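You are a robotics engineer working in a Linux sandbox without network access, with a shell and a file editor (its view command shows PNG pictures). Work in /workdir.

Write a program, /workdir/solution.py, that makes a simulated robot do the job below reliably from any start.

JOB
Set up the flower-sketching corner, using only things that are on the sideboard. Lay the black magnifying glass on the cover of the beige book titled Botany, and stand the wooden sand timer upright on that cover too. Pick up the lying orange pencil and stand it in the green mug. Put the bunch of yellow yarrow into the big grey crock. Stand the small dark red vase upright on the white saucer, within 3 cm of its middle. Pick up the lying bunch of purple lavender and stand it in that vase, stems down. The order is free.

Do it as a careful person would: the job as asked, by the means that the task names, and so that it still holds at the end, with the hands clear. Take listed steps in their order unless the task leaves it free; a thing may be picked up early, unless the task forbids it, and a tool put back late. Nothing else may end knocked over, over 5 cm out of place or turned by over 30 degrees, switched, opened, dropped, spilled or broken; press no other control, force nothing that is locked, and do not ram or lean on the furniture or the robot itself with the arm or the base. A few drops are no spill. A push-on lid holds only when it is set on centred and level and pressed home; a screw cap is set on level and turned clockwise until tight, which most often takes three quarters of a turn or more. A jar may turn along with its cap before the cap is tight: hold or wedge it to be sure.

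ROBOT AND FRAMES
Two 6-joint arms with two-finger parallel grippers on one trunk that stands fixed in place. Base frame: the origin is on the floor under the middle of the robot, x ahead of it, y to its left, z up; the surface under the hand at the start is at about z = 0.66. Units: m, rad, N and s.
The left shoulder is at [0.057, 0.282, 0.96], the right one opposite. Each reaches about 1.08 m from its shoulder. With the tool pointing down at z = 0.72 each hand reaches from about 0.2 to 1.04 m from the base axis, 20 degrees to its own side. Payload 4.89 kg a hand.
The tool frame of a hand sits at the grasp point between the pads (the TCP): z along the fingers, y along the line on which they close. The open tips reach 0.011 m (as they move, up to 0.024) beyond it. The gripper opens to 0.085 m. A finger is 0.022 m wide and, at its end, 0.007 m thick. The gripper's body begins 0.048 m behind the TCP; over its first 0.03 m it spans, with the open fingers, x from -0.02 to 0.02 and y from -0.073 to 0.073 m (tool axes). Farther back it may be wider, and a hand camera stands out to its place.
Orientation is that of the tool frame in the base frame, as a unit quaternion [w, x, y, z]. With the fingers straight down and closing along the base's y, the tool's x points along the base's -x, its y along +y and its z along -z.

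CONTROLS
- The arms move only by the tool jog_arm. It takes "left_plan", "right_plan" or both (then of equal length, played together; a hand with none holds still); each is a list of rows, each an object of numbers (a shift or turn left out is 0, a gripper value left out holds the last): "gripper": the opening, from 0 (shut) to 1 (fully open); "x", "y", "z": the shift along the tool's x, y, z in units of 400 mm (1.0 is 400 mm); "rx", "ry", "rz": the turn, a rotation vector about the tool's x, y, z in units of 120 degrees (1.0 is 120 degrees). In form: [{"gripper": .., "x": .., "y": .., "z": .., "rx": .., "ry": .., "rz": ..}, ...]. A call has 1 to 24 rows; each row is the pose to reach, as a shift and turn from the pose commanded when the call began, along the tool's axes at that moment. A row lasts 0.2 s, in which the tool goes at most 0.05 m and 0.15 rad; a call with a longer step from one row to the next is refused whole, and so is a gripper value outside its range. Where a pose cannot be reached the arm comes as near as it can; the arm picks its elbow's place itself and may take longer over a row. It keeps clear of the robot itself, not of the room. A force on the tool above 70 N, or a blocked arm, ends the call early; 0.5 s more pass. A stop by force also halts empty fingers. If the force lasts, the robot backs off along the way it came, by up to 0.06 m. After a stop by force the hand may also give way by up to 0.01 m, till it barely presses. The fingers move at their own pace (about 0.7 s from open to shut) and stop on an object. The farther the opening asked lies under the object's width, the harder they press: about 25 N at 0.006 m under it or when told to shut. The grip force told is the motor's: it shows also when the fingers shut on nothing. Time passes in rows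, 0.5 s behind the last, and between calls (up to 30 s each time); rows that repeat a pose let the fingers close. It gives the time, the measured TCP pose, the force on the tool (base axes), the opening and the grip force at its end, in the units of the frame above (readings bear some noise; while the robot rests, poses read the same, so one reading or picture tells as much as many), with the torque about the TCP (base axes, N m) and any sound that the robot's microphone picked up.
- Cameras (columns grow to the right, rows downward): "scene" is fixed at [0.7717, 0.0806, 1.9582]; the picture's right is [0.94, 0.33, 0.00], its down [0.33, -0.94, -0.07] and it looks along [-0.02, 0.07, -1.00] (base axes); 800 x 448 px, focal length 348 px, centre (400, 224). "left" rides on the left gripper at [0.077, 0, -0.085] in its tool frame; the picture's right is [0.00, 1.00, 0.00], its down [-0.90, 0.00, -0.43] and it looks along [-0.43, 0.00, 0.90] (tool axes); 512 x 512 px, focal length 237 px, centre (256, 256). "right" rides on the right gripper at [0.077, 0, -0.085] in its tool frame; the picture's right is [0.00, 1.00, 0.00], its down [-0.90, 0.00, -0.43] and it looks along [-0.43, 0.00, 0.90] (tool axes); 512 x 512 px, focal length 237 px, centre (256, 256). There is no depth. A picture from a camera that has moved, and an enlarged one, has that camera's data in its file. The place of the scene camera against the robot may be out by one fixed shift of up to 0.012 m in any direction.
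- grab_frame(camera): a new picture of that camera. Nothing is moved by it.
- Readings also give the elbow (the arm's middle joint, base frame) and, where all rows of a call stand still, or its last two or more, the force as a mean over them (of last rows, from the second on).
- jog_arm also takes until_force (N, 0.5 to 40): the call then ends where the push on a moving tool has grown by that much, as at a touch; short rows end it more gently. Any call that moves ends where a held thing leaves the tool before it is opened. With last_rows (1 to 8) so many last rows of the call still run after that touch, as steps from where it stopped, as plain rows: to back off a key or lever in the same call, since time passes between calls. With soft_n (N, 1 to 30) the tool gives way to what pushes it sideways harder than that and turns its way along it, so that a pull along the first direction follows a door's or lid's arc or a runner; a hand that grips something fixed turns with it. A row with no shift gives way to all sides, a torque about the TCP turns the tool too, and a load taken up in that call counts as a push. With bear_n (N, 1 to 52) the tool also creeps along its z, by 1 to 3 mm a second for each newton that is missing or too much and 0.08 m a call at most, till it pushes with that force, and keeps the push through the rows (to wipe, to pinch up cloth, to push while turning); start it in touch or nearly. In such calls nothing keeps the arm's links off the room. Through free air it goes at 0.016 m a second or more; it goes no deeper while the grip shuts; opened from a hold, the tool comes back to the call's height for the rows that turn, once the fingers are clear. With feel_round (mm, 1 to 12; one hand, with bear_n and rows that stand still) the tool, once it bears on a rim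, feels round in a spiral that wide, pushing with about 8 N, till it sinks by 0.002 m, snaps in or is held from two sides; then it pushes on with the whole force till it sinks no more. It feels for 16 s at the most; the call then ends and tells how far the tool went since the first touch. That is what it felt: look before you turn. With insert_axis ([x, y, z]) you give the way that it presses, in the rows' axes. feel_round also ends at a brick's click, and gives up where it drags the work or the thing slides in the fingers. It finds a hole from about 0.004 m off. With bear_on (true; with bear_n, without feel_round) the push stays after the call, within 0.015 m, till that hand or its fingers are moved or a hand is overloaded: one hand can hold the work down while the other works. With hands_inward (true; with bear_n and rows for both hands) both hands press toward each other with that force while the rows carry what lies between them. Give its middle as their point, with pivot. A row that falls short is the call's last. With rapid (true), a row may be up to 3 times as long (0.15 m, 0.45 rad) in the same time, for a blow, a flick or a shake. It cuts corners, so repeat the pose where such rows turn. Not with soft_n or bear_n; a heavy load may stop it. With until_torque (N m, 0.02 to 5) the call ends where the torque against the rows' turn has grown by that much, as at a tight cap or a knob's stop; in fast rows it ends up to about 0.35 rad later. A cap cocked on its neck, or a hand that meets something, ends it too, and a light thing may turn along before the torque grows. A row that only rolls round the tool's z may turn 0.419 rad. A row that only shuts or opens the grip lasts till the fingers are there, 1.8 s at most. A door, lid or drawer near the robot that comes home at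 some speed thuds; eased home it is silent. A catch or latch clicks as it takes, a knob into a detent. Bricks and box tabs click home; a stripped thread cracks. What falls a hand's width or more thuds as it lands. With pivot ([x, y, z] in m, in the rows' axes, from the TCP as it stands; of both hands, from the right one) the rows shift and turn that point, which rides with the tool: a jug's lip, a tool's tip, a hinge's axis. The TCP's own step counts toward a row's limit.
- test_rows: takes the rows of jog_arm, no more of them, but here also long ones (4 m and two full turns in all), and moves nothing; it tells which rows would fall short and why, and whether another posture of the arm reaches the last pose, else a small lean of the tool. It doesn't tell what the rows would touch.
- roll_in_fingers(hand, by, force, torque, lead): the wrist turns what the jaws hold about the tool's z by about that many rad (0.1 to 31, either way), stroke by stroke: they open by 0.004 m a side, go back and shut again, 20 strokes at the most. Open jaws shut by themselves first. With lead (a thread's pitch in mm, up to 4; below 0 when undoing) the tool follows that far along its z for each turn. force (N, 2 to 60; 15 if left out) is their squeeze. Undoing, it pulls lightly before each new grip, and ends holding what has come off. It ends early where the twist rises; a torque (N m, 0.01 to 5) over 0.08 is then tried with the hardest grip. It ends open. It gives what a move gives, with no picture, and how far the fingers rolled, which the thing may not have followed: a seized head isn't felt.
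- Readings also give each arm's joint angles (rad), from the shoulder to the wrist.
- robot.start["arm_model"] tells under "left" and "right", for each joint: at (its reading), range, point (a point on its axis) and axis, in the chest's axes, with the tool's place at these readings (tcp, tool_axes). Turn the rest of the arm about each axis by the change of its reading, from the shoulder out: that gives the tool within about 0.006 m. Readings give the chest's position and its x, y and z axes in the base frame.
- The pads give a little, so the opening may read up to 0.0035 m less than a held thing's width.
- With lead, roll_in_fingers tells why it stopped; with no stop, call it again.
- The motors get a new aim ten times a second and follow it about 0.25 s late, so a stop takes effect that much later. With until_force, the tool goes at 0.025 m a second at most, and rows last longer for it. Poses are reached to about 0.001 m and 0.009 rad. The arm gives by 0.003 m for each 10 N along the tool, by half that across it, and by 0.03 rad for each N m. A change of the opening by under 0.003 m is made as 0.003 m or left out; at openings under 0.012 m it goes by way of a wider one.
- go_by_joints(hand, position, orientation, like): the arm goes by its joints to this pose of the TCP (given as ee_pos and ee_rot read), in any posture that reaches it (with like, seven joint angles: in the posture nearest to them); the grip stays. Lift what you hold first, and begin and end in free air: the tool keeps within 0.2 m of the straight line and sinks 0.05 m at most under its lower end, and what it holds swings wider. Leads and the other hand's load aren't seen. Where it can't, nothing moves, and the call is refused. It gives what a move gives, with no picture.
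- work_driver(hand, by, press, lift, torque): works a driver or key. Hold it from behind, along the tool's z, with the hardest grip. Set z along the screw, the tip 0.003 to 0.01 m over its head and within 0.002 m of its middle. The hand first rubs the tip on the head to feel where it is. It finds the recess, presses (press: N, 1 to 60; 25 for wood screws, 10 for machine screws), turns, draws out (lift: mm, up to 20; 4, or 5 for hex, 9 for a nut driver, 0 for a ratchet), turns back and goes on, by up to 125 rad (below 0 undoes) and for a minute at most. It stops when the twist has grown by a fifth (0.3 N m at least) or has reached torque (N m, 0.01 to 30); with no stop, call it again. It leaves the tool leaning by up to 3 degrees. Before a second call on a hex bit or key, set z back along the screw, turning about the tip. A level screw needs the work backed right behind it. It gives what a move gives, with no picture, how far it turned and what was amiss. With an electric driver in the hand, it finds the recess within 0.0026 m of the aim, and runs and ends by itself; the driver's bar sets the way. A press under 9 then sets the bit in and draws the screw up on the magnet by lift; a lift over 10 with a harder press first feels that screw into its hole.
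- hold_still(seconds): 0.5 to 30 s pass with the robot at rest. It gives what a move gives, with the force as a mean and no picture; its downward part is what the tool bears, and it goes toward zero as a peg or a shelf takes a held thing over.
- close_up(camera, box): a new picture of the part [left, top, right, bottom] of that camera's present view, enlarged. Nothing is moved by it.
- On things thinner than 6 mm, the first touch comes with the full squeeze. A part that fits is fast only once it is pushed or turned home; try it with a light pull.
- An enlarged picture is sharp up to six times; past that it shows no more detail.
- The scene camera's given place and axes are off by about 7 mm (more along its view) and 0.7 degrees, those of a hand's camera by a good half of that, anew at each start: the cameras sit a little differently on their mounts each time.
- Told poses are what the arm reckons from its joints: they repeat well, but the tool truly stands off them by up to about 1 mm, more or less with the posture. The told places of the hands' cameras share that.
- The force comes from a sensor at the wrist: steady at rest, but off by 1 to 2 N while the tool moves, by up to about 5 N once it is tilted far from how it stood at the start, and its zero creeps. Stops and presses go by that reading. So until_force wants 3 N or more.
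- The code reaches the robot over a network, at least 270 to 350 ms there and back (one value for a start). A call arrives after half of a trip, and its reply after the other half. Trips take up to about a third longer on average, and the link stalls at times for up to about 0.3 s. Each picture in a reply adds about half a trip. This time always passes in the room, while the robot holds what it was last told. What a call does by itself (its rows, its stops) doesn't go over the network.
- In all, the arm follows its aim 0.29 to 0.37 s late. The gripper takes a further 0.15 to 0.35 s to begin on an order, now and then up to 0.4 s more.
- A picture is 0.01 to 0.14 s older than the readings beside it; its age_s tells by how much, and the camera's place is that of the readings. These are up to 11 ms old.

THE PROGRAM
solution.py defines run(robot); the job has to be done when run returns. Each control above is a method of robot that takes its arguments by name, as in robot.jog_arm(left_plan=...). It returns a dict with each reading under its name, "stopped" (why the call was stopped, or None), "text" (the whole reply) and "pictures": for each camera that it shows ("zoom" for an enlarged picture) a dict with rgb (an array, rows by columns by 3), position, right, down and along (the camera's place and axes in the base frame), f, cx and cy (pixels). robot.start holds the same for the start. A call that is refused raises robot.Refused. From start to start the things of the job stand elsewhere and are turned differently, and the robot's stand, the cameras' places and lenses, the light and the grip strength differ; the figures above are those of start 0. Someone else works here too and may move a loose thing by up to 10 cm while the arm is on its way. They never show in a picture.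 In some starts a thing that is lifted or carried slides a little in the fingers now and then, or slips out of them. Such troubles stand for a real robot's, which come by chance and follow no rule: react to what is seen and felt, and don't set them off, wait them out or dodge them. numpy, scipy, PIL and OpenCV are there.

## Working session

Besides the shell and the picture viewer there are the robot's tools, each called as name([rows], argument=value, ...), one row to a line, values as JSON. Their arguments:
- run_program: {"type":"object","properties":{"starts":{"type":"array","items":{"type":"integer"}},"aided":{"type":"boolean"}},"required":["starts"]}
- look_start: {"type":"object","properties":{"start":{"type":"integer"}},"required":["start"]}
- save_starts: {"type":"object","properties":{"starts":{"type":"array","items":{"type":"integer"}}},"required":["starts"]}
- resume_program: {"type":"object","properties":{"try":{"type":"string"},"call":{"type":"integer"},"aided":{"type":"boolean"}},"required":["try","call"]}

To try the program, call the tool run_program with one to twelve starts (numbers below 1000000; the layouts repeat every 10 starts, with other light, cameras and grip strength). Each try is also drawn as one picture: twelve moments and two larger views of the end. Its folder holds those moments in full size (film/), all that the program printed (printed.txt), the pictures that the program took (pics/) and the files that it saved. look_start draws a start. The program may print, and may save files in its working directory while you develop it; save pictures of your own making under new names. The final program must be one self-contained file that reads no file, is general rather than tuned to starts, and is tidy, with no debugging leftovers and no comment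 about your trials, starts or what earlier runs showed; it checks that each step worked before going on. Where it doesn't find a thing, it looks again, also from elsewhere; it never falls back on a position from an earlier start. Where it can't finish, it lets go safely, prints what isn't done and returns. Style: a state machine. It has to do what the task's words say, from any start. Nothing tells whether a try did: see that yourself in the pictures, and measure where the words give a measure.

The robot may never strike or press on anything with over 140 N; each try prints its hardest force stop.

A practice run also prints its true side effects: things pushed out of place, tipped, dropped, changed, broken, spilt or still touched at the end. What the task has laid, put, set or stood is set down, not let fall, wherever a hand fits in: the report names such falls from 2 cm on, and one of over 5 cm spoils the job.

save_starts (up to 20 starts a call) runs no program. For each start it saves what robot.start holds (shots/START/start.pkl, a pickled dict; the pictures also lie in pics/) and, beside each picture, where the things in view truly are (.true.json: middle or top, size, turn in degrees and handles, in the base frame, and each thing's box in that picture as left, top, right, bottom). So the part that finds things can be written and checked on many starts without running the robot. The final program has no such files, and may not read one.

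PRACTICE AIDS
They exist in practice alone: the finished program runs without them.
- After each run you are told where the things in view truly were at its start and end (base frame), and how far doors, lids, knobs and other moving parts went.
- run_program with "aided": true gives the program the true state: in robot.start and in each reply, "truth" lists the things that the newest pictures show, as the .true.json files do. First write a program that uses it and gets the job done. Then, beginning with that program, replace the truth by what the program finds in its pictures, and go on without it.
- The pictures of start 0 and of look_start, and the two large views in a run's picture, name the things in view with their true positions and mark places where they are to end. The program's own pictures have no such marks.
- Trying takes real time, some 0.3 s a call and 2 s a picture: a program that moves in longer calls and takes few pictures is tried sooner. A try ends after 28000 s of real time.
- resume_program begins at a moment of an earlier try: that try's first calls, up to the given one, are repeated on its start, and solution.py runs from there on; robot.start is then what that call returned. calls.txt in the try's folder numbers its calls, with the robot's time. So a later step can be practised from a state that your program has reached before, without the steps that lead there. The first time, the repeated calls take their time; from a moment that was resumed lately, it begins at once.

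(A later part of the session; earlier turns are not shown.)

```bash
cd /workdir && cat src/40_find.py
```

```text
# ---------------------------------------------------------------- finding things
# A feature turns a picture from above, with the size of its pixels, into values from 0 to 1.

def green(rgb, _):
    r, g, b = channels(rgb)
    return ramp(g / (r + 2), 0.74, 0.95) * ramp((g - b) / (g + 10), 0.08, 0.2)


def deep_green(rgb, _):
    r, g, b = channels(rgb)
    return ramp((g - np.maximum(r, b)) / (g + 10), 0.05, 0.2)


def purple(rgb, _):
    r, g, b = channels(rgb)
    return ramp((b - g) / (b + 10), 0.06, 0.25) * ramp((r - g) / (b + 10), 0.0, 0.08)


def yellow(rgb, _):
    r, g, _ = channels(rgb)
    return ramp(yellowness(rgb), 0.52, 0.66) * ramp(saturation(rgb), 0.55, 0.72) * ramp(g / (r + 2), 1.0, 0.92)


def beige(rgb, _):
    r, g, b = channels(rgb)
    return ramp(yellowness(rgb), 0.5, 0.62) * ramp(saturation(rgb), 0.62, 0.5) * ramp(r - b, 18, 40) * ramp(g / (r + 2), 1.08, 1.02)


def light_wood(rgb, _):
    tone = yellowness(rgb)
    return ramp(tone, 0.4, 0.5) * ramp(tone, 0.78, 0.66) * ramp(saturation(rgb), 0.36, 0.48)


def orange(rgb, _):
    return ramp(yellowness(rgb), 0.37, 0.47) * ramp(yellowness(rgb), 0.85, 0.75) * ramp(saturation(rgb), 0.5, 0.65)


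def twine(rgb, _):
    tone = yellowness(rgb)
    return ramp(tone, 0.5, 0.62) * ramp(tone, 1.0, 0.88) * ramp(saturation(rgb), 0.25, 0.36)


def colourless(rgb, _):
    return ramp(saturation(rgb), 0.34, 0.2) * ramp(rgb[..., 1], 20, 45)


def white(rgb, step):
    return colourless(rgb, step) * ramp(rgb[..., 1], 90, 150)


def dark_red(rgb, _):
    r, g, _ = channels(rgb)
    return ramp(yellowness(rgb), 0.24, 0.14) * ramp(r / (g + 3), 1.3, 1.8)


def narrow(image, size, step, operation):
    """What is left of the image when light (opening) or dark (closing) parts narrower than size are taken out."""
    return cv2.morphologyEx(image, operation, np.ones((2 * int(size / step / 2) + 1,) * 2, np.uint8))


def dark_line(rgb, step):
    return ramp(rgb[..., 0] / (narrow(rgb[..., 0], 0.014, step, cv2.MORPH_CLOSE) + 4), 0.85, 0.45)


def dark_spot(rgb, step):
    return ramp(rgb[..., 0] / (narrow(rgb[..., 0], 0.045, step, cv2.MORPH_CLOSE) + 4), 0.8, 0.3)


def light_line(rgb, step):
    lighter = rgb[..., 1] / (narrow(rgb[..., 1], 0.014, step, cv2.MORPH_OPEN) + 4)
    return ramp(lighter, 1.08, 1.35) * ramp(rgb[..., 0] / (rgb[..., 1] + 2), 1.0, 1.12)


def grey_line(rgb, step):
    return ramp(rgb[..., 1] / (narrow(rgb[..., 1], 0.035, step, cv2.MORPH_OPEN) + 4), 1.05, 1.5) * colourless(rgb, step)


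def orientation(image):
    """The gradient with its angle doubled, as a complex number; summed over the channels."""
    x, y = (cv2.Sobel(image, cv2.CV_32F, *order, scale=1 / 8) for order in ((1, 0), (0, 1)))
    return np.atleast_3d((x * x - y * y) + 2j * x * y).sum(axis=2).astype(np.complex64)


def outline(rgb, _):
    edges = orientation(np.log(blur(rgb, 0.8) + 12))
    return edges / (np.abs(edges) + 0.004)


# A shape gives the signed distance of points (x, y) from its border.

def disc(radius):
    return lambda x, y: np.hypot(x, y) - radius


def ring(radius, half):
    return lambda x, y: np.abs(np.hypot(x, y) - radius) - half


def bar(start, end, half, end_half=None):
    """Runs along x; it may widen toward its end."""
    def distance(x, y):
        width = np.interp(x, [start, end], [half, end_half or half])
        return np.maximum(np.abs(x - (start + end) / 2) - (end - start) / 2, np.abs(y) - width)
    return distance


def joined(*shapes):
    return lambda x, y: np.min([shape(x, y) for shape in shapes], axis=0)


@dataclass(frozen=True)
class Cue:
    """A feature that fills a shape at some height over the thing's frame, and is absent in a margin around it."""
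    feature: callable
    height: float
    shape: callable
    margin: float = 0.0
    weight: float = 1.0

    def kernel(self, x, y, step):
        distance = self.shape(x, y).astype(np.float32)
        if self.feature is outline:
            band = np.exp(-(distance / (1.2 * step)) ** 2)
            return np.conj(orientation(distance / step)) * band / band.sum()
        inside = ramp(distance, step / 2, -step / 2)
        around = ramp(distance, self.margin + step / 2, self.margin - step / 2) - inside
        return inside / inside.sum() - around / max(around.sum(), 1)


@dataclass(frozen=True)
class Looks:
    """How a thing looks: cues within `reach` of the point `middle` on its x axis, repeating after `period` degrees.

    A fit of `least` is enough to tell it from anything else.
    """
    cues: list
    least: float
    reach: float
    middle: float = 0.0
    period: float = 0.0
    step: float = 0.002


COVER = bar(-BOOK_SIZE[0] / 2, BOOK_SIZE[0] / 2, BOOK_SIZE[1] / 2)
TIE = bar(0.012, 0.024, 0.0055)
LOOKS = {
    "crock": Looks([Cue(outline, 0.236, disc(CROCK_MOUTH)), Cue(outline, 0.226, disc(0.092)),
                    Cue(grey_line, 0.236, ring(0.082, 0.007), 0.006), Cue(colourless, 0.03, disc(0.08), weight=0.5)],
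                   0.36, 0.1, step=0.003),
    "book": Looks([Cue(beige, 0.0, COVER, 0.02), Cue(outline, 0.0, COVER)], 0.45, 0.165, period=180, step=0.003),
    "saucer": Looks([Cue(white, SAUCER_HEIGHT, disc(SAUCER_RADIUS), 0.01), Cue(outline, SAUCER_HEIGHT, disc(SAUCER_RADIUS))],
                    0.42, 0.075, step=0.003),
    "mug": Looks([Cue(outline, MUG_HEIGHT, disc(MUG_RIM - 0.001)), Cue(colourless, MUG_HEIGHT, disc(0.035), 0.008),
                  Cue(deep_green, 0.02, disc(0.036), weight=0.7), Cue(deep_green, 0.065, bar(0.043, 0.072, 0.007), 0.01, 0.7)],
                 0.39, 0.09, period=360, step=0.003),
    "vase": Looks([Cue(dark_red, 0.035, disc(0.032), 0.008), Cue(dark_spot, VASE_HEIGHT, disc(0.016), 0.004),
                   Cue(outline, VASE_HEIGHT, disc(VASE_LIP - 0.001))], 0.38, 0.045),
    "timer": Looks([Cue(light_wood, TIMER_HEIGHT, disc(TIMER_RADIUS), 0.005), Cue(outline, TIMER_HEIGHT, disc(TIMER_RADIUS)),
                    Cue(light_wood, 0.005, disc(TIMER_RADIUS), 0.005, 0.4)], 0.42, 0.027),
    "magnifier": Looks([Cue(dark_line, 0.005, ring(LENS_RADIUS - 0.0015, 0.002), 0.005),
                        Cue(dark_line, 0.005, bar(LENS_RADIUS, LENS_TO_END, 0.004), 0.005)], 0.42, 0.062, 0.029, 360),
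    "pencil": Looks([Cue(light_line, 0.005, bar(0.003, 0.175, 0.0038), 0.005)], 0.5, 0.098, 0.089, 180),
    "lavender": Looks([Cue(purple, 0.016, bar(0.156, 0.202, 0.022), 0.008), Cue(light_line, 0.012, TIE, 0.006, 0.4),
                       Cue(green, 0.008, joined(bar(0.002, 0.07, 0.004), bar(0.07, 0.1, 0.006, 0.012),
                                                bar(0.1, 0.152, 0.006, 0.015)), 0.007)], 0.45, 0.115, 0.103, 360, 0.003),
    "yarrow": Looks([Cue(yellow, 0.02, bar(0.178, 0.208, 0.05), 0.01, 0.7), Cue(light_line, 0.012, TIE, 0.006, 0.4),
                     Cue(green, 0.01, bar(0.0, 0.06, 0.005), 0.007, 0.7),
                     Cue(green, 0.014, bar(0.06, 0.172, 0.008, 0.038), 0.012, 0.7)], 0.35, 0.135, 0.105, 360, 0.003),
}
LOWER_END = {
    "lavender": Looks([Cue(green, 0.0, bar(0.002, 0.07, 0.004), 0.005), Cue(twine, 0.0, TIE, 0.004, 0.6),
                       Cue(outline, 0.0, bar(0.002, 0.07, 0.0042), weight=0.6)], 0.3, 0.045, 0.036, 360, 0.0015),
    "pencil": Looks([Cue(orange, 0.0, bar(0.015, 0.09, 0.0038), 0.004), Cue(outline, 0.0, bar(0.015, 0.09, 0.0038))],
                    0.3, 0.045, 0.052, 360, 0.0015),
}
LOWER_END["yarrow"] = LOWER_END["lavender"]
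HEADS_FROM_ABOVE = Looks([Cue(yellow, 0.0, bar(-0.017, 0.017, 0.053), 0.015)], 0.3, 0.072, period=180, step=0.003)


@dataclass
class Sighting:
    """Where a thing was seen, how well its visible part fits, and how much of it was visible."""
    pose: Pose
    fit: float
    visible: float


def evidence(feature, views, grid, z):
    """The feature as a mean over the views, the sharper ones counting more, and where any view gives it."""
    total, weights = np.zeros(grid.shape, np.float32), np.zeros(grid.shape, np.float32)
    for view in views:
        rgb, grain = view.flat(grid, z)
        weight = 1 / np.maximum(grain, 0.0015) ** 2
        if weight.any():
            total, weights = total + feature(rgb, grid.step) * weight, weights + weight
    return total / np.maximum(weights, 1), weights > 0


def correlate(values, kernel):
    if np.iscomplexobj(kernel):
        return correlate(values.real, kernel.real) - correlate(values.imag, kernel.imag)
    return cv2.filter2D(np.ascontiguousarray(values), -1, kernel.astype(np.float32), borderType=cv2.BORDER_CONSTANT)


def best_match(looks, views, grid, z, yaws, allowed):
    """The best sighting on the grid, at one of the yaws, whose middle lies where allowed(points, yaw) holds."""
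    maps = [evidence(cue.feature, views, grid, z + cue.height) for cue in looks.cues]
    shares = np.array([cue.weight for cue in looks.cues]) / sum(cue.weight for cue in looks.cues)
    offsets = Grid(np.zeros(3), (looks.reach,) * 2, grid.step, grid.across).points(0.0)
    points, best = grid.points(z), None
    for yaw in yaws:
        x, y = offsets @ heading(yaw) + looks.middle, offsets @ heading(yaw + np.pi / 2)
        kernels = [share * cue.kernel(x, y, grid.step) for share, cue in zip(shares, looks.cues)]
        score = sum(correlate(values, kernel) for (values, _), kernel in zip(maps, kernels)) - 9 * ~allowed(points, yaw)
        spot = np.unravel_index(np.argmax(score), score.shape)
        if best is None or score[spot] > best[0]:
            best = score[spot], spot, yaw, kernels
    score, spot, yaw, kernels = best
    visible = sum(share * correlate(seen.astype(np.float32), np.abs(kernel) / np.abs(kernel).sum())[spot]
                  for share, (_, seen), kernel in zip(shares, maps, kernels))
    return Sighting(Pose(points[spot] - looks.middle * heading(yaw), turn(yaw * UP)), score / max(visible, 0.3), visible)


def within(middle, radius):
    return lambda points, _: np.hypot(points[..., 0] - middle[0], points[..., 1] - middle[1]) < radius


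def search(looks, views, area, z, allowed, yaw=0.0, swing=np.pi):
    """Finds the best match in an area (a grid of any step), within swing of that yaw: first roughly, then finely."""
    spacing, swing = 2.2 * looks.step / looks.reach, min(swing, np.radians(looks.period) / 2)
    grid = replace(area, half=np.add(area.half, looks.reach), step=looks.step)
    found = best_match(looks, views, grid, z, yaw + np.arange(-swing, swing + 1e-6, spacing), allowed)
    middle, yaw = found.pose.apply(looks.middle * X_AXIS), azimuth(found.pose.R[:, 0])
    grid = Grid(middle, (looks.reach + 3 * looks.step,) * 2, looks.step / 3)
    yaws = yaw + spacing * np.linspace(-1, 1, 11) if swing else [yaw]
    return best_match(looks, views, grid, z, yaws, within(middle, 3 * looks.step))


def displacement(name, a, b):
    """How far apart two poses put a thing, at the place where they differ most."""
    if name in BODY:
        return float(np.linalg.norm(a.apply(BODY[name][:, :3]) - b.apply(BODY[name][:, :3]), axis=1).max())
    return gap(a.p, b.p)


def find_anywhere(name, views, board, z):
    """Searches the whole top for a thing whose frame lies at height z. Returns its pose, or None."""
    longer = replace(board, ends=(board.ends[0] - 0.1, board.ends[1] + 0.1))
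    found = search(LOOKS[name], views, board_grid(longer, 1), z, lambda points, _: longer.inset(points) > -0.01)
    return found.pose if found.fit > LOOKS[name].least and found.visible > 0.75 else None


def find_near(name, views, expected, radius=0.13):
    """Searches round an expected pose; less proof is needed that the thing is still right there."""
    looks = LOOKS[name]
    middle = expected.apply(looks.middle * X_AXIS)
    found = search(looks, views, Grid(middle, (radius,) * 2, 1), expected.p[2], within(middle, radius), azimuth(expected.R[:, 0]))
    if displacement(name, found.pose, expected) < 0.012:
        return found.pose if found.fit > 0.7 * looks.least and found.visible > 0.4 else None
    return found.pose if found.fit > looks.least and found.visible > 0.75 else None


def match_in_place(name, view, expected, swing):
    looks = LOOKS[name]
    middle = expected.apply(looks.middle * X_AXIS)
    return search(looks, [view], Grid(middle, (0.012, 0.012), 1), expected.p[2], within(middle, 0.012), azimuth(expected.R[:, 0]), swing)


def is_gone(name, view, expected):
    """Whether a close view shows the thing's place without the thing."""
    found = match_in_place(name, view, expected, 0.1)
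    return found.visible > 0.3 and found.fit < 0.6 * LOOKS[name].least


def find_gripped(name, view, before):
    """A bunch's pose after the fingers have closed on it, which may turn it and shift it sideways."""
    found = match_in_place(name, view, before, 0.4)
    if found.fit < 0.7 * LOOKS[name].least or found.visible < 0.3:
        return before
    middle = LOOKS[name].middle * X_AXIS
    return found.pose.shifted(found.pose.R[:, 0] * ((before.apply(middle) - found.pose.apply(middle)) @ found.pose.R[:, 0]))


def find_hanging(name, views, expected, tool):
    """Measures a held thing's pose from views of its lower end. Returns it with the count of views that showed it."""
    looks, length = LOWER_END[name], 0.07
    points = expected.apply([(0, 0, AXIS_HEIGHT[name]), (length, 0, AXIS_HEIGHT[name])])
    held_at = points[0] + expected.R[:, 0] * ((tool.p - points[0]) @ expected.R[:, 0])
    laws = [[(way / spread, point) for way, spread in zip(tool.R.T, (0.02, 0.005, 0.03))] for point in points]
    for view in views:
        frame = Pose(held_at, axes(expected.R[:, 0], view.pose.p - held_at) @ axes(X_AXIS, UP))
        middle = frame.inverse().apply(expected.apply([looks.middle, 0, AXIS_HEIGHT[name]]))
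        found = search(looks, [replace(view, pose=frame.inverse() @ view.pose)], Grid(middle, (0.05, 0.09), 1), 0.0,
                       lambda p, yaw: (np.abs(p @ heading(yaw + np.pi / 2)) < 0.015)
                       & (np.abs(p @ heading(yaw) - middle[0]) < 0.035), 0.0, 1.0)
        if found.fit > looks.least and found.visible > 0.6:
            rays = unit((frame @ found.pose).apply([(0, 0, 0), (length, 0, 0)]) - view.pose.p)
            aside = unit(np.cross(*rays))
            for law, ray in zip(laws, rays):
                law += [(aside / 0.0006, view.pose.p), (np.cross(aside, ray) / 0.005, view.pose.p)]
    used = (len(laws[0]) - 3) // 2
    end, upper = (np.linalg.lstsq([way for way, _ in law], [way @ point for way, point in law], rcond=None)[0] for law in laws)
    R = turn_between(expected.R[:, 0], unit(upper - end)) @ expected.R
    return Pose(end - AXIS_HEIGHT[name] * R[:, 2], R), used


def find_heads(view, expected):
    """Corrects the held yarrow's pose by a view of its heads from above. Returns it, or None."""
    heads = expected.apply(HEADS)
    found = search(HEADS_FROM_ABOVE, [view], Grid(heads, (0.07, 0.07), 1), heads[2], within(heads, 0.07),
                   azimuth(expected.R[:, 2]), 0.0)
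    return expected.shifted(found.pose.p - heads) if found.fit > HEADS_FROM_ABOVE.least and found.visible > 0.5 else None


def colour_area(feature, view, middle, radius, facing=UP):
    """The area that shows the feature on a disc, in square centimetres."""
    frame = Pose(middle, axes(facing, unit([0.3, 0.8, 0.5])))
    grid = Grid(np.zeros(3), (radius,) * 2, 0.001)
    values, _ = evidence(feature, [replace(view, pose=frame.inverse() @ view.pose)], grid, 0.0)
    return float((values * within(np.zeros(3), radius)(grid.points(0.0), 0)).sum()) / 100


def shows_in_holder(name, view, holder):
    """Whether the view shows the yarrow, the lavender or the pencil in its holder."""
    if name == "lavender":
        heads = holder.p + 0.185 * UP
        return colour_area(purple, view, heads, 0.055, view.pose.p - heads) > 2.0
    feature, height, radius = {"yarrow": (yellow, CROCK_HEIGHT, CROCK_MOUTH), "pencil": (orange, MUG_HEIGHT, MUG_RIM - 0.008)}[name]
    mouth = holder.p + height * UP
    return unit(view.pose.p - mouth)[2] > 0.5 and colour_area(feature, view, mouth, radius) > 0.8


def find_clutter(views, scene):
    """Tubes that cover what else lies on the top: places that no view shows as wood."""
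    def wooden(rgb, _):
        r, g, _ = channels(rgb)
        return ramp(yellowness(rgb), 0.1, 0.16) * ramp(yellowness(rgb), 0.56, 0.48) * ramp(r / (g + 2), 1.06, 1.15)

    board = scene.board
    grid = board_grid(board, 0.003)
    wood, seen = evidence(wooden, views, grid, board.z + 0.012)
    share = cv2.blur(((wood < 0.25) & seen).astype(np.float32), (9, 9))[4::9, 4::9]
    spots = grid.points(board.z)[4::9, 4::9][share > 0.2]
    known = np.array([tube for name, pose in scene.things.items() for tube in tubes_of(name, pose)]).reshape(-1, 5)
    return [(x, y, -1, 0.022, board.z + 0.04) for x, y, _ in spots[board.inset(spots) > 0.025]
            if (np.hypot(known[:, 0] - x, known[:, 1] - y) - known[:, 3] > 0.03).all()]
```

```bash
cd /workdir && cat src/50_rig.py src/60_grasp.py
```

```text
# ---------------------------------------------------------------- the robot

class Rig:
    """The robot's controls in terms of poses in the base frame."""

    def __init__(self, robot):
        self.robot, self.reading = robot, robot.start
        self.aim = {arm: self.pose(arm) for arm in ARMS}
        self.asked = {arm: self.opening(arm) for arm in ARMS}
        self.camera_error = {}

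    def pose(self, arm):
        rotation = Rotation.from_quat(np.roll(self.reading[arm + "_ee_rot"], -1))
        return Pose(np.array(self.reading[arm + "_ee_pos"], float), rotation.as_matrix())

    def joints(self, arm):
        return np.delete(np.array(self.reading[arm + "_joint angles"], float), 2)

    def opening(self, arm):
        return float(self.reading[arm + "_opening"])

    def squeeze(self, arm):
        return float(self.reading[arm + "_grasp_force"])

    def force(self, arm):
        return np.array(self.reading[arm + "_ft_force"], float)

    def _jog(self, arm, rows, **options):
        self.reading = self.robot.jog_arm(**{arm + "_plan": rows}, **options)
        if self.reading["stopped"]:
            self.aim[arm] = self.pose(arm)
        return self.reading["stopped"]

    def follow(self, arm, poses, **options):
        """Goes through the poses, one row each. Returns why it stopped early, or None."""
        for first in range(0, len(poses), 24):
            steps = [self.aim[arm].inverse() @ pose for pose in poses[first:first + 24]]
            rows = [np.append(s.p / 0.4, Rotation.from_matrix(s.R).as_rotvec() / np.radians(120)) for s in steps]
            stopped = self._jog(arm, [dict(zip(("x", "y", "z", "rx", "ry", "rz"), row.tolist())) for row in rows], **options)
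            if stopped:
                return stopped
            self.aim[arm] = poses[first + len(steps) - 1]
            if np.linalg.norm(self.aim[arm].p - self.pose(arm).p) > 0.02:
                self.aim[arm] = self.pose(arm)
                return "the arm fell short"
        return None

    def move(self, arm, pose, pace=0.025, **options):
        return self.follow(arm, self.aim[arm].line_to(pose, pace, 3 * pace), **options)

    def travel(self, arm, corners, pace):
        """Follows a route in joint space; pace is the longest step of a row."""
        for a, b in zip(corners, corners[1:]):
            if a[4] * b[4] < 0:
                stopped = self._change_posture(arm, b)
            else:
                stopped = self.follow(arm, paced(self.aim[arm], tool_poses(arm, joint_line(a, b, 0.004)), pace))
            if stopped or np.abs(self.joints(arm) - b).max() > 0.15:
                return stopped or "the arm took another posture"
        return None

    def _change_posture(self, arm, q):
        pose = tool_poses(arm, q)[0]
        try:
            self.reading = self.robot.go_by_joints(
                hand=arm, position=pose.p.tolist(), like=np.insert(q, 2, 0.0).tolist(),
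                orientation=np.roll(Rotation.from_matrix(pose.R).as_quat(), 1).tolist())
        except self.robot.Refused as refusal:
            return str(refusal)
        self.aim[arm] = self.pose(arm) if self.reading["stopped"] else pose
        return self.reading["stopped"]

    def set_opening(self, arm, width):
        self.asked[arm] = float(np.clip(width, 0, FULL_OPENING))
        return self._jog(arm, [{"gripper": self.asked[arm] / FULL_OPENING}])

    def rest(self, seconds=0.5):
        self.reading = self.robot.hold_still(seconds=seconds)

    def balls(self, arm):
        return arm_balls(arm, self.joints(arm), self.opening(arm))

    def view_of(self, camera, picture):
        view = View.of(camera, picture).corrected(self.camera_error.get(camera, np.zeros(6)))
        for arm in ARMS:
            centres, radii = self.balls(arm)
            ahead = (centres - view.pose.p) @ view.pose.R[:, 2] > 0.015
            view.hide(centres[ahead], radii[ahead] + (0.0 if arm == camera else 0.006))
        if camera in ARMS:
            view.hide(self.pose(camera).apply([(0, y, -0.068) for y in (-0.02, 0, 0.02)]), np.full(3, 0.03))
        beam = [(x, y, 0.77) for x in np.arange(-0.11, 0.13, 0.047) for y in np.arange(-0.53, 0.54, 0.053)]
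        view.hide(np.array(beam), np.full(len(beam), 0.045))
        return view

    def look(self, camera):
        return self.view_of(camera, self.robot.grab_frame(camera=camera)["pictures"][camera])

    def look_closely(self, view, points):
        """An enlarged picture of the part of a present view that holds the points."""
        pixels = view.pixels(points)
        low, high = pixels.min(axis=0), pixels.max(axis=0)
        half = np.clip(((high - low) / view.size).max(), 1 / 6, 1) * view.size / 2
        middle = np.clip((low + high) / 2, half, view.size - half)
        box = np.round(np.concatenate([middle - half, middle + half])).astype(int).tolist()
        return self.view_of(view.camera, self.robot.close_up(camera=view.camera, box=box)["pictures"]["zoom"])


def paced(start, poses, pace):
    """Picks rows from closely spaced poses, so that the tool speeds up and slows down gently."""
    steps = [a.inverse() @ b for a, b in zip([start] + poses, poses)]
    way = np.cumsum([max(np.linalg.norm(s.p), Rotation.from_matrix(s.R).magnitude() / 3) for s in steps]) / pace
    count = int(way[-1]) + 2
    speeds = np.minimum(1, 0.5 * np.minimum(np.arange(1, count + 1), np.arange(count, 0, -1)))
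    rows = np.searchsorted(way, np.cumsum(speeds) / speeds.sum() * way[-1] - 1e-9)
    return [poses[k] for k in np.minimum(rows, len(poses) - 1)]


# ---------------------------------------------------------------- grasps and set-downs

@dataclass(frozen=True)
class Grip:
    """How the fingers take a thing: their opening beforehand, its width between the pads, and the tips' height."""
    opening: float
    width: float
    tip_height: float = None
    gentle: bool = False


# The yarrow is lifted by its fanned stems and passed to the other hand, which takes its heads and so can lower it
# to the crock's floor. The "cage" does not close: it pushes a bunch away from what is too near for a grasp.
GRIP = {"magnifier": Grip(0.035, 0.007, 0.0008), "timer": Grip(0.06, 0.0335), "vase": Grip(0.062, 0.0355),
        "pencil": Grip(0.026, 0.008, -0.0004), "lavender": Grip(0.064, 0.046, -0.0004, gentle=True),
        "stems": Grip(0.074, 0.053, -0.0004, gentle=True), "heads": Grip(0.08, 0.037, gentle=True),
        "cage": Grip(0.046, 0.046, 0.0006)}
LYING_GRASP = {"magnifier": (0.05, [0, 10, -10, 20, -20], 4), "pencil": (0.125, [0, 10, 20], 4),
               "lavender": (0.175, [10, 20, 0, 30], 1), "stems": (0.13, [10, 0, 20], 2)}
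CAGE_AT = {"lavender": (0.125, 0.1, 0.055), "yarrow": (0.085, 0.055)}
HOVER, LIFT, RETREAT = 0.11, 0.07, 0.07
PENCIL_REVERSED = Pose(LENGTH["pencil"] * X_AXIS, turn(np.pi * UP))
YAWS = np.radians(np.arange(0, 360, 15))


def tip_depth(R, opening):
    """How far the lowest edge of the finger tips lies below the TCP."""
    return -R[2, 2] * finger_reach(opening) + 0.011 * abs(R[2, 0])


def lying_grasp(hold, at, lean, camera_side):
    """The tool leans toward the thing's upper end; the pads' edge on that side crosses the thing at `at`."""
    grip = GRIP[hold]
    R = axes(-np.cos(lean) * UP - np.sin(lean) * X_AXIS, camera_side * X_AXIS)
    height = grip.tip_height + tip_depth(R, grip.width)
    rise = height - (0.01 if hold == "lavender" else 0.004)
    return Pose(np.array([at - 0.011 / np.cos(lean) + rise * np.tan(lean), 0, height]), R)


def grasps(hold):
    """Tool poses in the thing's frame, each with a cost."""
    if hold in ("timer", "vase"):
        height = {"timer": TIMER_HEIGHT - 0.006, "vase": VASE_HEIGHT - 0.004}[hold]
        return [(1.5 * abs(lean), Pose(height * UP, turn(yaw * UP) @ turn(lean * Y_AXIS) @ axes(-UP, X_AXIS)))
                for lean in np.radians([0, 20, -20, 40, -40]) for yaw in YAWS]
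    if hold == "heads":
        return [(abs(lean), Pose(HEADS, turn(lean * UP) @ axes(-X_AXIS, side * Y_AXIS)))
                for lean in np.radians([0, 14, -14, 27, -27, 36, -36]) for side in (1, -1)]
    at, leans, weight = LYING_GRASP[hold]
    return [(weight * np.radians(abs(lean - leans[0])) + (GRIP[hold].gentle and side > 0), lying_grasp(hold, at, np.radians(lean), side))
            for lean in leans for side in (1, -1)]


def stood(name, foot, yaw, lean):
    """The pose of a lying thing that is stood with its lower end at foot, leaning away from the hand."""
    R = turn(yaw * UP) @ turn((lean - np.pi / 2) * Y_AXIS)
    return Pose(foot - AXIS_HEIGHT[name] * R[:, 2], R)


def places(name, hold, arm, scene):
    """Poses in which the thing is in its place, or is offered to the other hand, each with a cost."""
    board, holder = scene.board, scene.things[HOLDER[name]]
    if hold == "stems":
        middle = board.local(np.array([0.5, 0.0]))[0]
        spots = [(cost, board.point(middle + u, v, 0.1)) for u in (0.0, 0.1, -0.1) for cost, v in ((0, -0.29), (0.5, -0.37))]
        return [(cost + 1 + SIDE[arm] * np.sin(yaw), stood(name, spot, yaw, 0.0)) for cost, spot in spots for yaw in YAWS]
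    if HOLDER[name] == "book":
        middle = np.array([(LENS_TO_END - LENS_RADIUS) / 2 if name == "magnifier" else 0, 0, 0])
        spots = [(20 * abs(x), holder.apply([x, y, 0])) for x in (0, -0.02, 0.02) for y in (-0.047, 0.047)]
        return [(cost, Pose(spot, turn(yaw * UP)) @ Pose(-middle, np.eye(3))) for cost, spot in spots for yaw in YAWS]
    if name == "vase":
        return [(0.0, Pose(holder.p + SAUCER_FLOOR * UP, turn(yaw * UP))) for yaw in YAWS]
    if name == "pencil":
        return [(abs(lean - 0.3), stood(name, holder.p + MUG_FLOOR * UP - 0.04 * lean * heading(yaw), yaw, lean))
                for lean in (0.3, 0.15, 0.0) for yaw in YAWS]
    if name == "lavender":
        return [(0.0, stood(name, holder.p + VASE_FLOOR * UP, yaw, 0.0)) for yaw in YAWS]
    return [(abs(lean), stood(name, holder.p + CROCK_FLOOR * UP - 0.19 * np.sin(lean) * heading(yaw), yaw, lean))
            for yaw in YAWS for lean in (0.0, 0.15, -0.15)]


def resting_places(name, board):
    """Poses anywhere on the top in which to put a thing back, each with a cost."""
    spots = [board.point(u, v) for u in np.arange(board.ends[0] + 0.2, board.ends[1] - 0.2, 0.07) for v in (-0.17, -0.25, -0.33)]
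    turns = [(3 * abs(rise), turn(yaw * UP) @ turn(-rise * Y_AXIS)) for yaw in YAWS[::2]
             for rise in ((0.0, 0.3, -0.3, 0.7) if name in LENGTH else (0.0,))]
    body, poses = BODY[name], []
    for cost, R in turns:
        centres = body[:, :3] @ R.T
        offset = at_height(-centres.mean(axis=0), -(centres[:, 2] - body[:, 3]).min())
        poses += [(cost, Pose(spot + offset, R)) for spot in spots]
    return poses


def load_of(name, grasp):
    """Balls in the tool frame that cover the held thing."""
    return np.column_stack([grasp.inverse().apply(BODY[name][:, :3]), BODY[name][:, 3]])


def entries(name, hold, arm, scene, pose, grasp):
    """Tool poses clear of the holder from which a straight move leads to the set-down, the best first."""
    if hold == "stems":
        return [pose]
    rim = {"yarrow": CROCK_HEIGHT, "lavender": VASE_HEIGHT, "pencil": MUG_HEIGHT}.get(name, 0.02)
    foot = (pose @ grasp.inverse()).p
    rise = scene.things[HOLDER[name]].p[2] + rim + 0.03 - foot[2]
    toward_arm = np.cross(UP, unit(at_height(shoulder(arm) - foot, 0)))
    leans = [turn(angle * toward_arm) for angle in ((0.0, 0.2, 0.4) if name == "yarrow" else (0.0,))]
    return [Pose(foot + rise * UP + lean @ (pose.p - foot), lean @ pose.R) for lean in leans]


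def strain(q, room):
    """A cost for postures that are tight, stretched or near a joint's limit."""
    limits = np.minimum(q - JOINT_LOW, JOINT_HIGH - q).min(axis=-1)
    return (2 * ramp(room, 0.03, 0.0) + ramp(limits, 0.35, 0.0) + ramp(np.abs(q[..., 4]), 0.6, 0.2)
            + ramp(q[..., 2], 0.9, 0.25))


@dataclass
class SetDown:
    """The tool's pose at which it lets go, and the pose and posture from which it gets there on a straight way."""
    cost: float
    pose: Pose
    above: Pose
    q_above: np.ndarray


@dataclass
class Transfer:
    """A way to take one thing to its place; the grasp is given in the thing's frame."""
    name: str
    hold: str
    arm: str
    cost: float
    thing: Pose
    grasp: Pose
    q_hover: np.ndarray
    set_down: SetDown


class Planner:
    """Chooses among grasps and set-downs, with the idle arm taken to stand in the given postures."""

    def __init__(self, scene, idle):
        self.scene, self.idle = scene, idle

    def space(self, arm, opening, without=(), load=None):
        return Space(self.scene.board, self.scene.tubes(without), arm, self.idle[other(arm)], opening, load)

    def supposing(self, name, pose):
        return Planner(replace(self.scene, things={**self.scene.things, name: pose}), self.idle)

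    def beneath(self, name):
        """The thing itself and what it rests on: the pads may touch these."""
        height = self.scene.things[name].p[2] - self.scene.board.z
        return [name] + ["book"] * (abs(height - BOOK_TOP) < 0.005)

    def transfers(self, name, hold, present, count=3):
        """The best few transfers, cheapest first; present gives the posture of each arm that may be used."""
        thing, grip = self.scene.things[name], GRIP[hold]
        frames = [thing, thing @ PENCIL_REVERSED] if name == "pencil" else [thing]
        options = [(cost, frame, grasp) for frame in frames for cost, grasp in grasps(hold)]
        poses = [frame @ grasp for _, frame, grasp in options]
        ranked = []
        for arm in present:
            for flip in (1, -1):
                q = joints_for(arm, poses, flip)
                room = self.space(arm, grip.opening, self.beneath(name)).room(q, touching=True)
                cost = strain(q, room) + 0.12 * np.abs(q - present[arm]).sum(axis=1) + (flip * present[arm][4] < 0)
                ranked += [(options[k][0] + cost[k], arm, flip, k) for k in np.flatnonzero(room > 0.002)]
        found, tried = [], {}
        for cost, arm, flip, k in sorted(ranked):
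            tried[arm, flip] = tried.get((arm, flip), 0) + 1
            if len(found) >= count and cost > sorted(t.cost for t in found)[count - 1] or tried[arm, flip] > 12:
                continue
            transfer = self._complete(name, hold, arm, flip, cost, *options[k][1:])
            found += [transfer] if transfer else []
        return sorted(found, key=lambda transfer: transfer.cost)[:count]

    def _complete(self, name, hold, arm, flip, cost, thing, grasp):
        pose, grip, without = thing @ grasp, GRIP[hold], self.beneath(name)
        q_in, room_in = self.space(arm, grip.opening, without).track(pose.line_to(pose.backed(HOVER), 0.02), flip, True)
        q_up, room_up = self.space(arm, grip.width, without).track(pose.line_to(pose.shifted(LIFT * UP), 0.02), flip, True)
        down = self.set_down(name, hold, arm, grasp, q_up[-1]) if min(room_in, room_up) > 0.002 else None
        return down and Transfer(name, hold, arm, cost + down.cost, thing, grasp, q_in[-1], down)

    def _spaces(self, name, hold, arm, grasp, without):
        """The space of the hand as it opens, and as it carries the thing."""
        opened = self.space(arm, min(GRIP[hold].width + 0.016, FULL_OPENING), [name] + ["book"] * ("book" in without))
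        return opened, self.space(arm, GRIP[hold].width, [name, *without], load_of(name, grasp))

    @staticmethod
    def _holders(name):
        """What the carried thing comes to touch; the yarrow has to pass the crock's rim."""
        return [] if name == "yarrow" else [HOLDER[name], HOLDER.get(HOLDER[name])]

    @staticmethod
    def _ranked(arm, options, spaces, start):
        """The best of the tool poses (cost, pose) at which the hand has room, in the wrist posture of start."""
        q = joints_for(arm, [pose for _, pose in options], np.sign(start[4]))
        rough = np.array([cost for cost, _ in options]) + 0.2 * np.abs(q - start).sum(axis=1)
        usable = np.flatnonzero(~np.isnan(rough))
        if not len(usable):
            return []
        chain = arm_chain(arm, q[usable])
        room = np.min([space.hand_room(chain["p"], chain["R"], True)[0] for space in spaces], axis=0)
        costs = rough[usable] + strain(q[usable], room)
        return [(costs[k], options[usable[k]][1]) for k in np.argsort(costs) if room[k] > 0.002][:25]

    @staticmethod
    def _checked(cost, pose, above, spaces, flip):
        """The set-down, if the way in and the way back are free."""
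        if spaces[0].track(pose.line_to(pose.backed(RETREAT), 0.02), flip, True)[1] < 0.002:
            return None
        q, room = spaces[1].track(pose.line_to(above, 0.02), flip, True)
        return SetDown(cost, pose, above, q[-1]) if room > 0.002 and q[-1, 2] > 0.45 else None

    def set_down(self, name, hold, arm, grasp, start):
        """The best set-down for a held thing, or None."""
        spaces = self._spaces(name, hold, arm, grasp, self._holders(name))
        options = [(cost, place @ grasp) for cost, place in places(name, hold, arm, self.scene)]
        for cost, pose in self._ranked(arm, options, spaces, start):
            for above in entries(name, hold, arm, self.scene, pose, grasp):
                down = self._checked(cost, pose, above, spaces, np.sign(start[4]))
                if down and (hold != "stems" or self.takeover(name, arm, down.q_above, grasp)):
                    return down
        return None

    def corrected(self, transfer, grasp, shift):
        """The transfer's set-down for a changed grasp and a shifted holder, or None."""
        down, change = transfer.set_down, transfer.grasp.inverse() @ grasp
        spaces = self._spaces(transfer.name, transfer.hold, transfer.arm, grasp, self._holders(transfer.name))
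        pose, above = (pose.shifted(shift) @ change for pose in (down.pose, down.above))
        return self._checked(down.cost, pose, above, spaces, np.sign(down.q_above[4]))

    def put_back(self, transfer, start):
        """A set-down on any free part of the top, or None."""
        spaces = self._spaces(transfer.name, transfer.hold, transfer.arm, transfer.grasp, [])
        options = [(cost, place @ transfer.grasp) for cost, place in resting_places(transfer.name, self.scene.board)]
        downs = (self._checked(cost, pose, pose.shifted(LIFT * UP), spaces, np.sign(start[4]))
                 for cost, pose in self._ranked(transfer.arm, options, spaces, start))
        return next(filter(None, downs), None)

    def takeover(self, name, giver, q, grasp):
        """A transfer by which the other hand takes the yarrow from the giver in that posture, or None."""
        planner = Planner(self.scene, {**self.idle, giver: q}).supposing(name, tool_poses(giver, q)[0] @ grasp.inverse())
        return next(iter(planner.transfers(name, "heads", {other(giver): self.idle[other(giver)]}, 1)), None)

    def nudge(self, name, hold, present):
        """A sideways push after which a lying bunch can be transferred, or None."""
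        thing, board = self.scene.things[name], self.scene.board
        body = Space(board, self.scene.tubes([name]), ARMS[0], self.idle[ARMS[1]], 0.0)
        for way in (0.045, -0.045, 0.08, -0.08):
            shift = way * thing.R[:, 1]
            centres = np.array([thing.shifted(part * shift).apply(BODY[name][:, :3]) for part in (0.5, 1.0)])
            if (body.clearance(centres, BODY[name][:, 3]).min() < 0.0 or board.inset(centres[1]).min() < 0.03
                    or not self.supposing(name, thing.shifted(shift)).transfers(name, hold, present, 1)):
                continue
            for at, side, flip, arm in product(CAGE_AT[name], (-1, 1), (1, -1), ARMS):
                grasp = lying_grasp("cage", at, 0.0, side)
                start, end = thing @ grasp, thing.shifted(shift + 0.01 * unit(shift)) @ grasp
                poses = start.backed(HOVER).line_to(start, 0.02) + start.line_to(end, 0.02) + end.line_to(end.backed(HOVER), 0.02)
                q, room = self.space(arm, GRIP["cage"].opening, [name]).track([start.backed(HOVER)] + poses, flip, True)
                if room > 0.002:
                    return Transfer(name, "cage", arm, 0.0, thing, grasp, q[0], SetDown(0.0, end, end.backed(HOVER), q[-1]))
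        return None


def parking_posture(space, arm, eye):
    """A raised and folded posture that has room and hides little of the top from a camera at eye."""
    q = np.array([[swing, lean, bend, lean + bend, np.pi / 2, roll] for swing in (-0.6, -0.9, -1.2, -1.5)
                  for lean, bend in ((-0.55, 2.0), (-0.5, 1.6), (-0.4, 1.3)) for roll in (0.0, -1.0, 1.0)])
    top = board_grid(space.board, 0.04).points(space.board.z + 0.05).reshape(-1, 3)
    hidden = np.array([blocked(eye, top, *arm_balls(arm, row)).mean() for row in q])
    return q[np.argmin(hidden + 5 * ramp(space.room(q), 0.07, 0.0) + 0.01 * np.abs(q - [-0.9, -0.5, 1.6, 1.1, 1.6, 0]).sum(axis=1))]


SIGHT = unit([-0.15, 0.0, 1.0])         # the tool direction in which the fingers leave the camera a wide view


def viewpoints(target, distance, tilts):
    """Tool poses from which the hand's camera sees the target from that far, with the tool tilted by these angles."""
    leans = [turn(tilt * heading(a)) for tilt in tilts for a in (YAWS[::2] if tilt else [0.0])]
    turns = [lean @ axes(-UP, heading(yaw)) for lean in leans for yaw in YAWS[::2]]
    return [Pose(target - R @ (distance * SIGHT + CAMERA_MOUNT.p), R) for R in turns]
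```

```bash
cd /workdir && cat src/65_crew.py
```

```text
# ---------------------------------------------------------------- moving about and looking

def must(stopped):
    if stopped:
        raise Setback(stopped)


def corners_round(point, half):
    return [point + half * side for side in np.vstack([np.eye(3), -np.eye(3)])]


class Skills:
    """What the states are made of: safe moves, ways to look at things, and the work of the fingers."""

    def __init__(self, robot):
        self.rig, self.rng = Rig(robot), np.random.default_rng(0)
        self.scene, self.parking, self.held = None, {}, {}

    def planner(self):
        return Planner(self.scene, {arm: self.rig.joints(arm) for arm in ARMS})

    def go(self, arm, q):
        """Moves the arm to a posture; what it holds stays over the top where that can be."""
        start, transfer = self.rig.joints(arm), self.held.get(arm)
        if np.abs(start - q).max() < 0.01:
            return
        if transfer:
            space = self.planner().space(arm, self.rig.opening(arm), [transfer.name], load_of(transfer.name, transfer.grasp))
            upright = None if transfer.name in LENGTH else transfer.grasp.R[2]
            corners = space.route(start, q, self.rng, upright, 0.09) or space.route(start, q, self.rng, upright, margin=0.012)
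        else:
            space = self.planner().space(arm, self.rig.opening(arm))
            corners = space.route(start, q, self.rng) or space.route(start, q, self.rng, margin=0.01)
        if corners is None:
            raise Setback(f"no free way for the {arm} arm")
        must(self.rig.travel(arm, corners, 0.028 if transfer else 0.042))

    def park(self, arm):
        self.go(arm, self.parking[arm])

    def aim_camera(self, arm, poses, costs):
        """Takes the empty hand to the best of these poses, and tells whether it got there."""
        start, space = self.rig.joints(arm), self.planner().space(arm, self.rig.opening(arm))
        q = np.vstack([joints_for(arm, poses, flip) for flip in (1, -1)])
        rough = np.tile(costs, 2) + 0.15 * np.abs(q - start).sum(axis=1) + 1.5 * (q[:, 4] * start[4] < 0)
        best = np.argsort(rough)[:min(300, np.count_nonzero(~np.isnan(rough)))]
        room = space.room(q[best])
        for k in sorted(np.flatnonzero(room > 0.025), key=lambda k: rough[best[k]] + strain(q[best[k]], room[k] / 2))[:3]:
            corners = space.route(self.rig.joints(arm), q[best[k]], self.rng)
            if corners and not self.rig.travel(arm, corners, 0.042):
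                return True
        return False

    def watch(self, arm, targets, avoided, elevation, half):
        """A close picture of the targets by the empty hand's camera, from across the avoided lines of sight."""
        middle, tilt = np.mean(targets, axis=0), np.arccos(elevation)
        poses = [pose for distance in (0.3, 0.42, 0.55) for pose in viewpoints(middle, distance, tilt * np.array([0.5, 0.8, 1.05]))]
        eyes = np.array([(pose @ CAMERA_MOUNT).p for pose in poses])
        sights = unit(eyes - middle)
        costs = 3 * np.linalg.norm(eyes - middle, axis=1) + 3 * np.abs(sights[:, 2] - elevation)
        for line in avoided:
            costs += 4 * (sights @ unit(line)) ** 2 + 2 * (sights[:, :2] @ unit(line)[:2]) ** 2
        centres, radii = self.rig.balls(other(arm))
        if "crock" in self.scene.things and gap(middle, self.scene.things["crock"].p) > 0.1:
            centres = np.vstack([centres, self.scene.things["crock"].p + np.outer([0.08, 0.14, 0.2], UP)])
            radii = np.append(radii, [0.105] * 3)
        for target in targets:
            costs += 4 * blocked(eyes, target + 0.02 * unit(eyes - target), centres, radii + 0.008)
        if self.rig.opening(arm) < 0.07:
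            self.rig.set_opening(arm, FULL_OPENING)
        if not self.aim_camera(arm, poses, costs):
            return []
        return [self.rig.look_closely(self.rig.look(arm), corners_round(middle, half))]

    def glimpses(self, arm, point):
        """Ever more pictures of a place: by the hand as it stands, by the scene camera, then from two new sides."""
        if arm:
            yield self.rig.look(arm)
        yield self.rig.look_closely(self.rig.look("scene"), corners_round(point, 0.2))
        free, avoided = [arm for arm in ARMS if arm not in self.held], []
        for _ in range(2 * bool(free)):
            watcher = arm if arm in free else min(free, key=lambda arm: gap(shoulder(arm), point))
            for view in self.watch(watcher, [point], avoided, 0.92, 0.22):
                avoided.append(view.pose.p - point)
                yield view

    def relocate(self, name, arm, known=()):
        """Looks for a thing round where it was, notes where it is, and returns how far it has moved."""
        old, views = self.scene.things[name], list(known)
        new = find_near(name, views, old) if views else None
        middle = old.apply([LOOKS[name].middle, 0, CROCK_HEIGHT if name == "crock" else 0.04])
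        glimpses = self.glimpses(arm, middle)
        while new is None:
            views.append(next(glimpses, None))
            if views[-1] is None:
                raise Missing(name)
            new = find_near(name, views[-1:], old) or (len(views) > 1 and find_near(name, views, old)) or None
        self.scene.things[name] = new
        return displacement(name, old, new)

    def overview(self):
        """The scene camera's pictures of the whole top, with the empty hands out of the way."""
        for arm in ARMS:
            if arm not in self.held:
                self.park(arm)
        whole, board = self.rig.look("scene"), self.scene.board
        edges = np.linspace(board.ends[0] - 0.1, board.ends[1] - 0.15, 4)
        return [whole] + [self.rig.look_closely(whole, [board.point(u, v, h) for u in pair for v in (0, -board.depth) for h in (0, 0.12)])
                          for pair in zip(edges, edges[1:])]

    def sweep(self, arm, shifts, yaws):
        """Pictures by the hand from above the top, at these distances to its own side."""
        board, views = self.scene.board, []
        self.park(other(arm))
        middle = board.local(np.array([0.45, 0.22 * SIDE[arm]]))[0]
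        for shift, yaw in zip(shifts, yaws):
            poses = viewpoints(board.point(middle + shift * SIDE[arm], -0.26), 0.42, [0.0, 0.25])
            costs = np.array([20 * (1 + pose.R[2, 2]) + 2 * (1 + pose.R[:, 0] @ heading(yaw)) for pose in poses])
            if self.aim_camera(arm, poses, costs):
                views.append(self.rig.look(arm))
        return views

    def feel_for_top(self, arm, pose, grip):
        """Lowers the open fingers till they touch the top, and returns the grasp pose at the height felt."""
        rig = self.rig
        spare = grip.tip_height + tip_depth(pose.R, grip.width) - tip_depth(pose.R, grip.opening)
        touch = pose.shifted(-spare * UP)
        must(rig.move(arm, pose.shifted(max(0.004 - spare, 0) * UP), 0.005, until_force=5))
        if not rig.move(arm, touch.shifted(-0.007 * UP), 0.001, until_force=4):
            raise Setback("the top was not felt")
        error = rig.pose(arm).p[2] - touch.p[2]
        if error > 0.004:
            raise Setback("a finger landed on something")
        must(rig.move(arm, pose.shifted(error * UP), 0.004))
        return pose.shifted(error * UP)

    def squeeze_gently(self, arm, asked, narrowest):
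        """Closes in the smallest steps till the squeeze holds a bunch, which is far less than what breaks it."""
        rig = self.rig
        for _ in range(14):
            if rig.set_opening(arm, asked):
                continue
            if rig.squeeze(arm) >= 6.5 or asked < narrowest:
                return
            if rig.squeeze(arm) > 2.5:
                rig.set_opening(arm, asked + 0.0035)
                asked -= 0.0014
            else:
                asked -= 0.00305

    def close_on(self, arm, grip):
        rig = self.rig
        if grip.gentle:
            self.squeeze_gently(arm, grip.width - 0.001, grip.width - 0.018)
        else:
            rig.set_opening(arm, 0.0)
        if abs(rig.opening(arm) - grip.width) > (0.017 if grip.gentle else 0.004) or rig.squeeze(arm) < 3:
            raise Setback("the fingers did not close on the thing as expected")

    def holds(self, arm):
        """Whether the fingers still have the thing; a grip that has gone slack is tightened by a step."""
        rig, grip = self.rig, GRIP[self.held[arm].hold]
        for _ in range(2):
            if grip.gentle and rig.squeeze(arm) < 3:
                rig.set_opening(arm, rig.asked[arm] - 0.00305)
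        return rig.squeeze(arm) > 1.5 and rig.opening(arm) > 0.5 * grip.width

    def check_hold(self, arm):
        if not self.holds(arm):
            raise Setback("the thing has left the fingers")

    def lower(self, arm, pose, beyond):
        """Lowers the held thing to the pose, or a little beyond, till it is borne. Returns the height left to go."""
        rig = self.rig
        rig.rest()
        free_force = rig.force(arm)
        for goal, pace in ((pose.shifted(0.008 * UP), 0.004), (pose.shifted(-beyond * UP), 0.0012)):
            for _ in range(4):
                if not rig.move(arm, goal, pace, until_force=4):
                    break
                self.check_hold(arm)
                rig.rest()
                if rig.pose(arm).p[2] - pose.p[2] < 0.006 or np.linalg.norm(rig.force(arm) - free_force) > 2.5:
                    return rig.pose(arm).p[2] - pose.p[2]
            else:
                break
        return rig.pose(arm).p[2] - pose.p[2]

    def release(self, arm):
        """Opens the fingers and draws the hand back."""
        rig, transfer = self.rig, self.held.pop(arm)
        self.scene.things[transfer.name] = rig.pose(arm) @ transfer.grasp.inverse()
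        rig.set_opening(arm, rig.opening(arm) + 0.018)
        rig.move(arm, rig.aim[arm].backed(RETREAT), 0.012)
```

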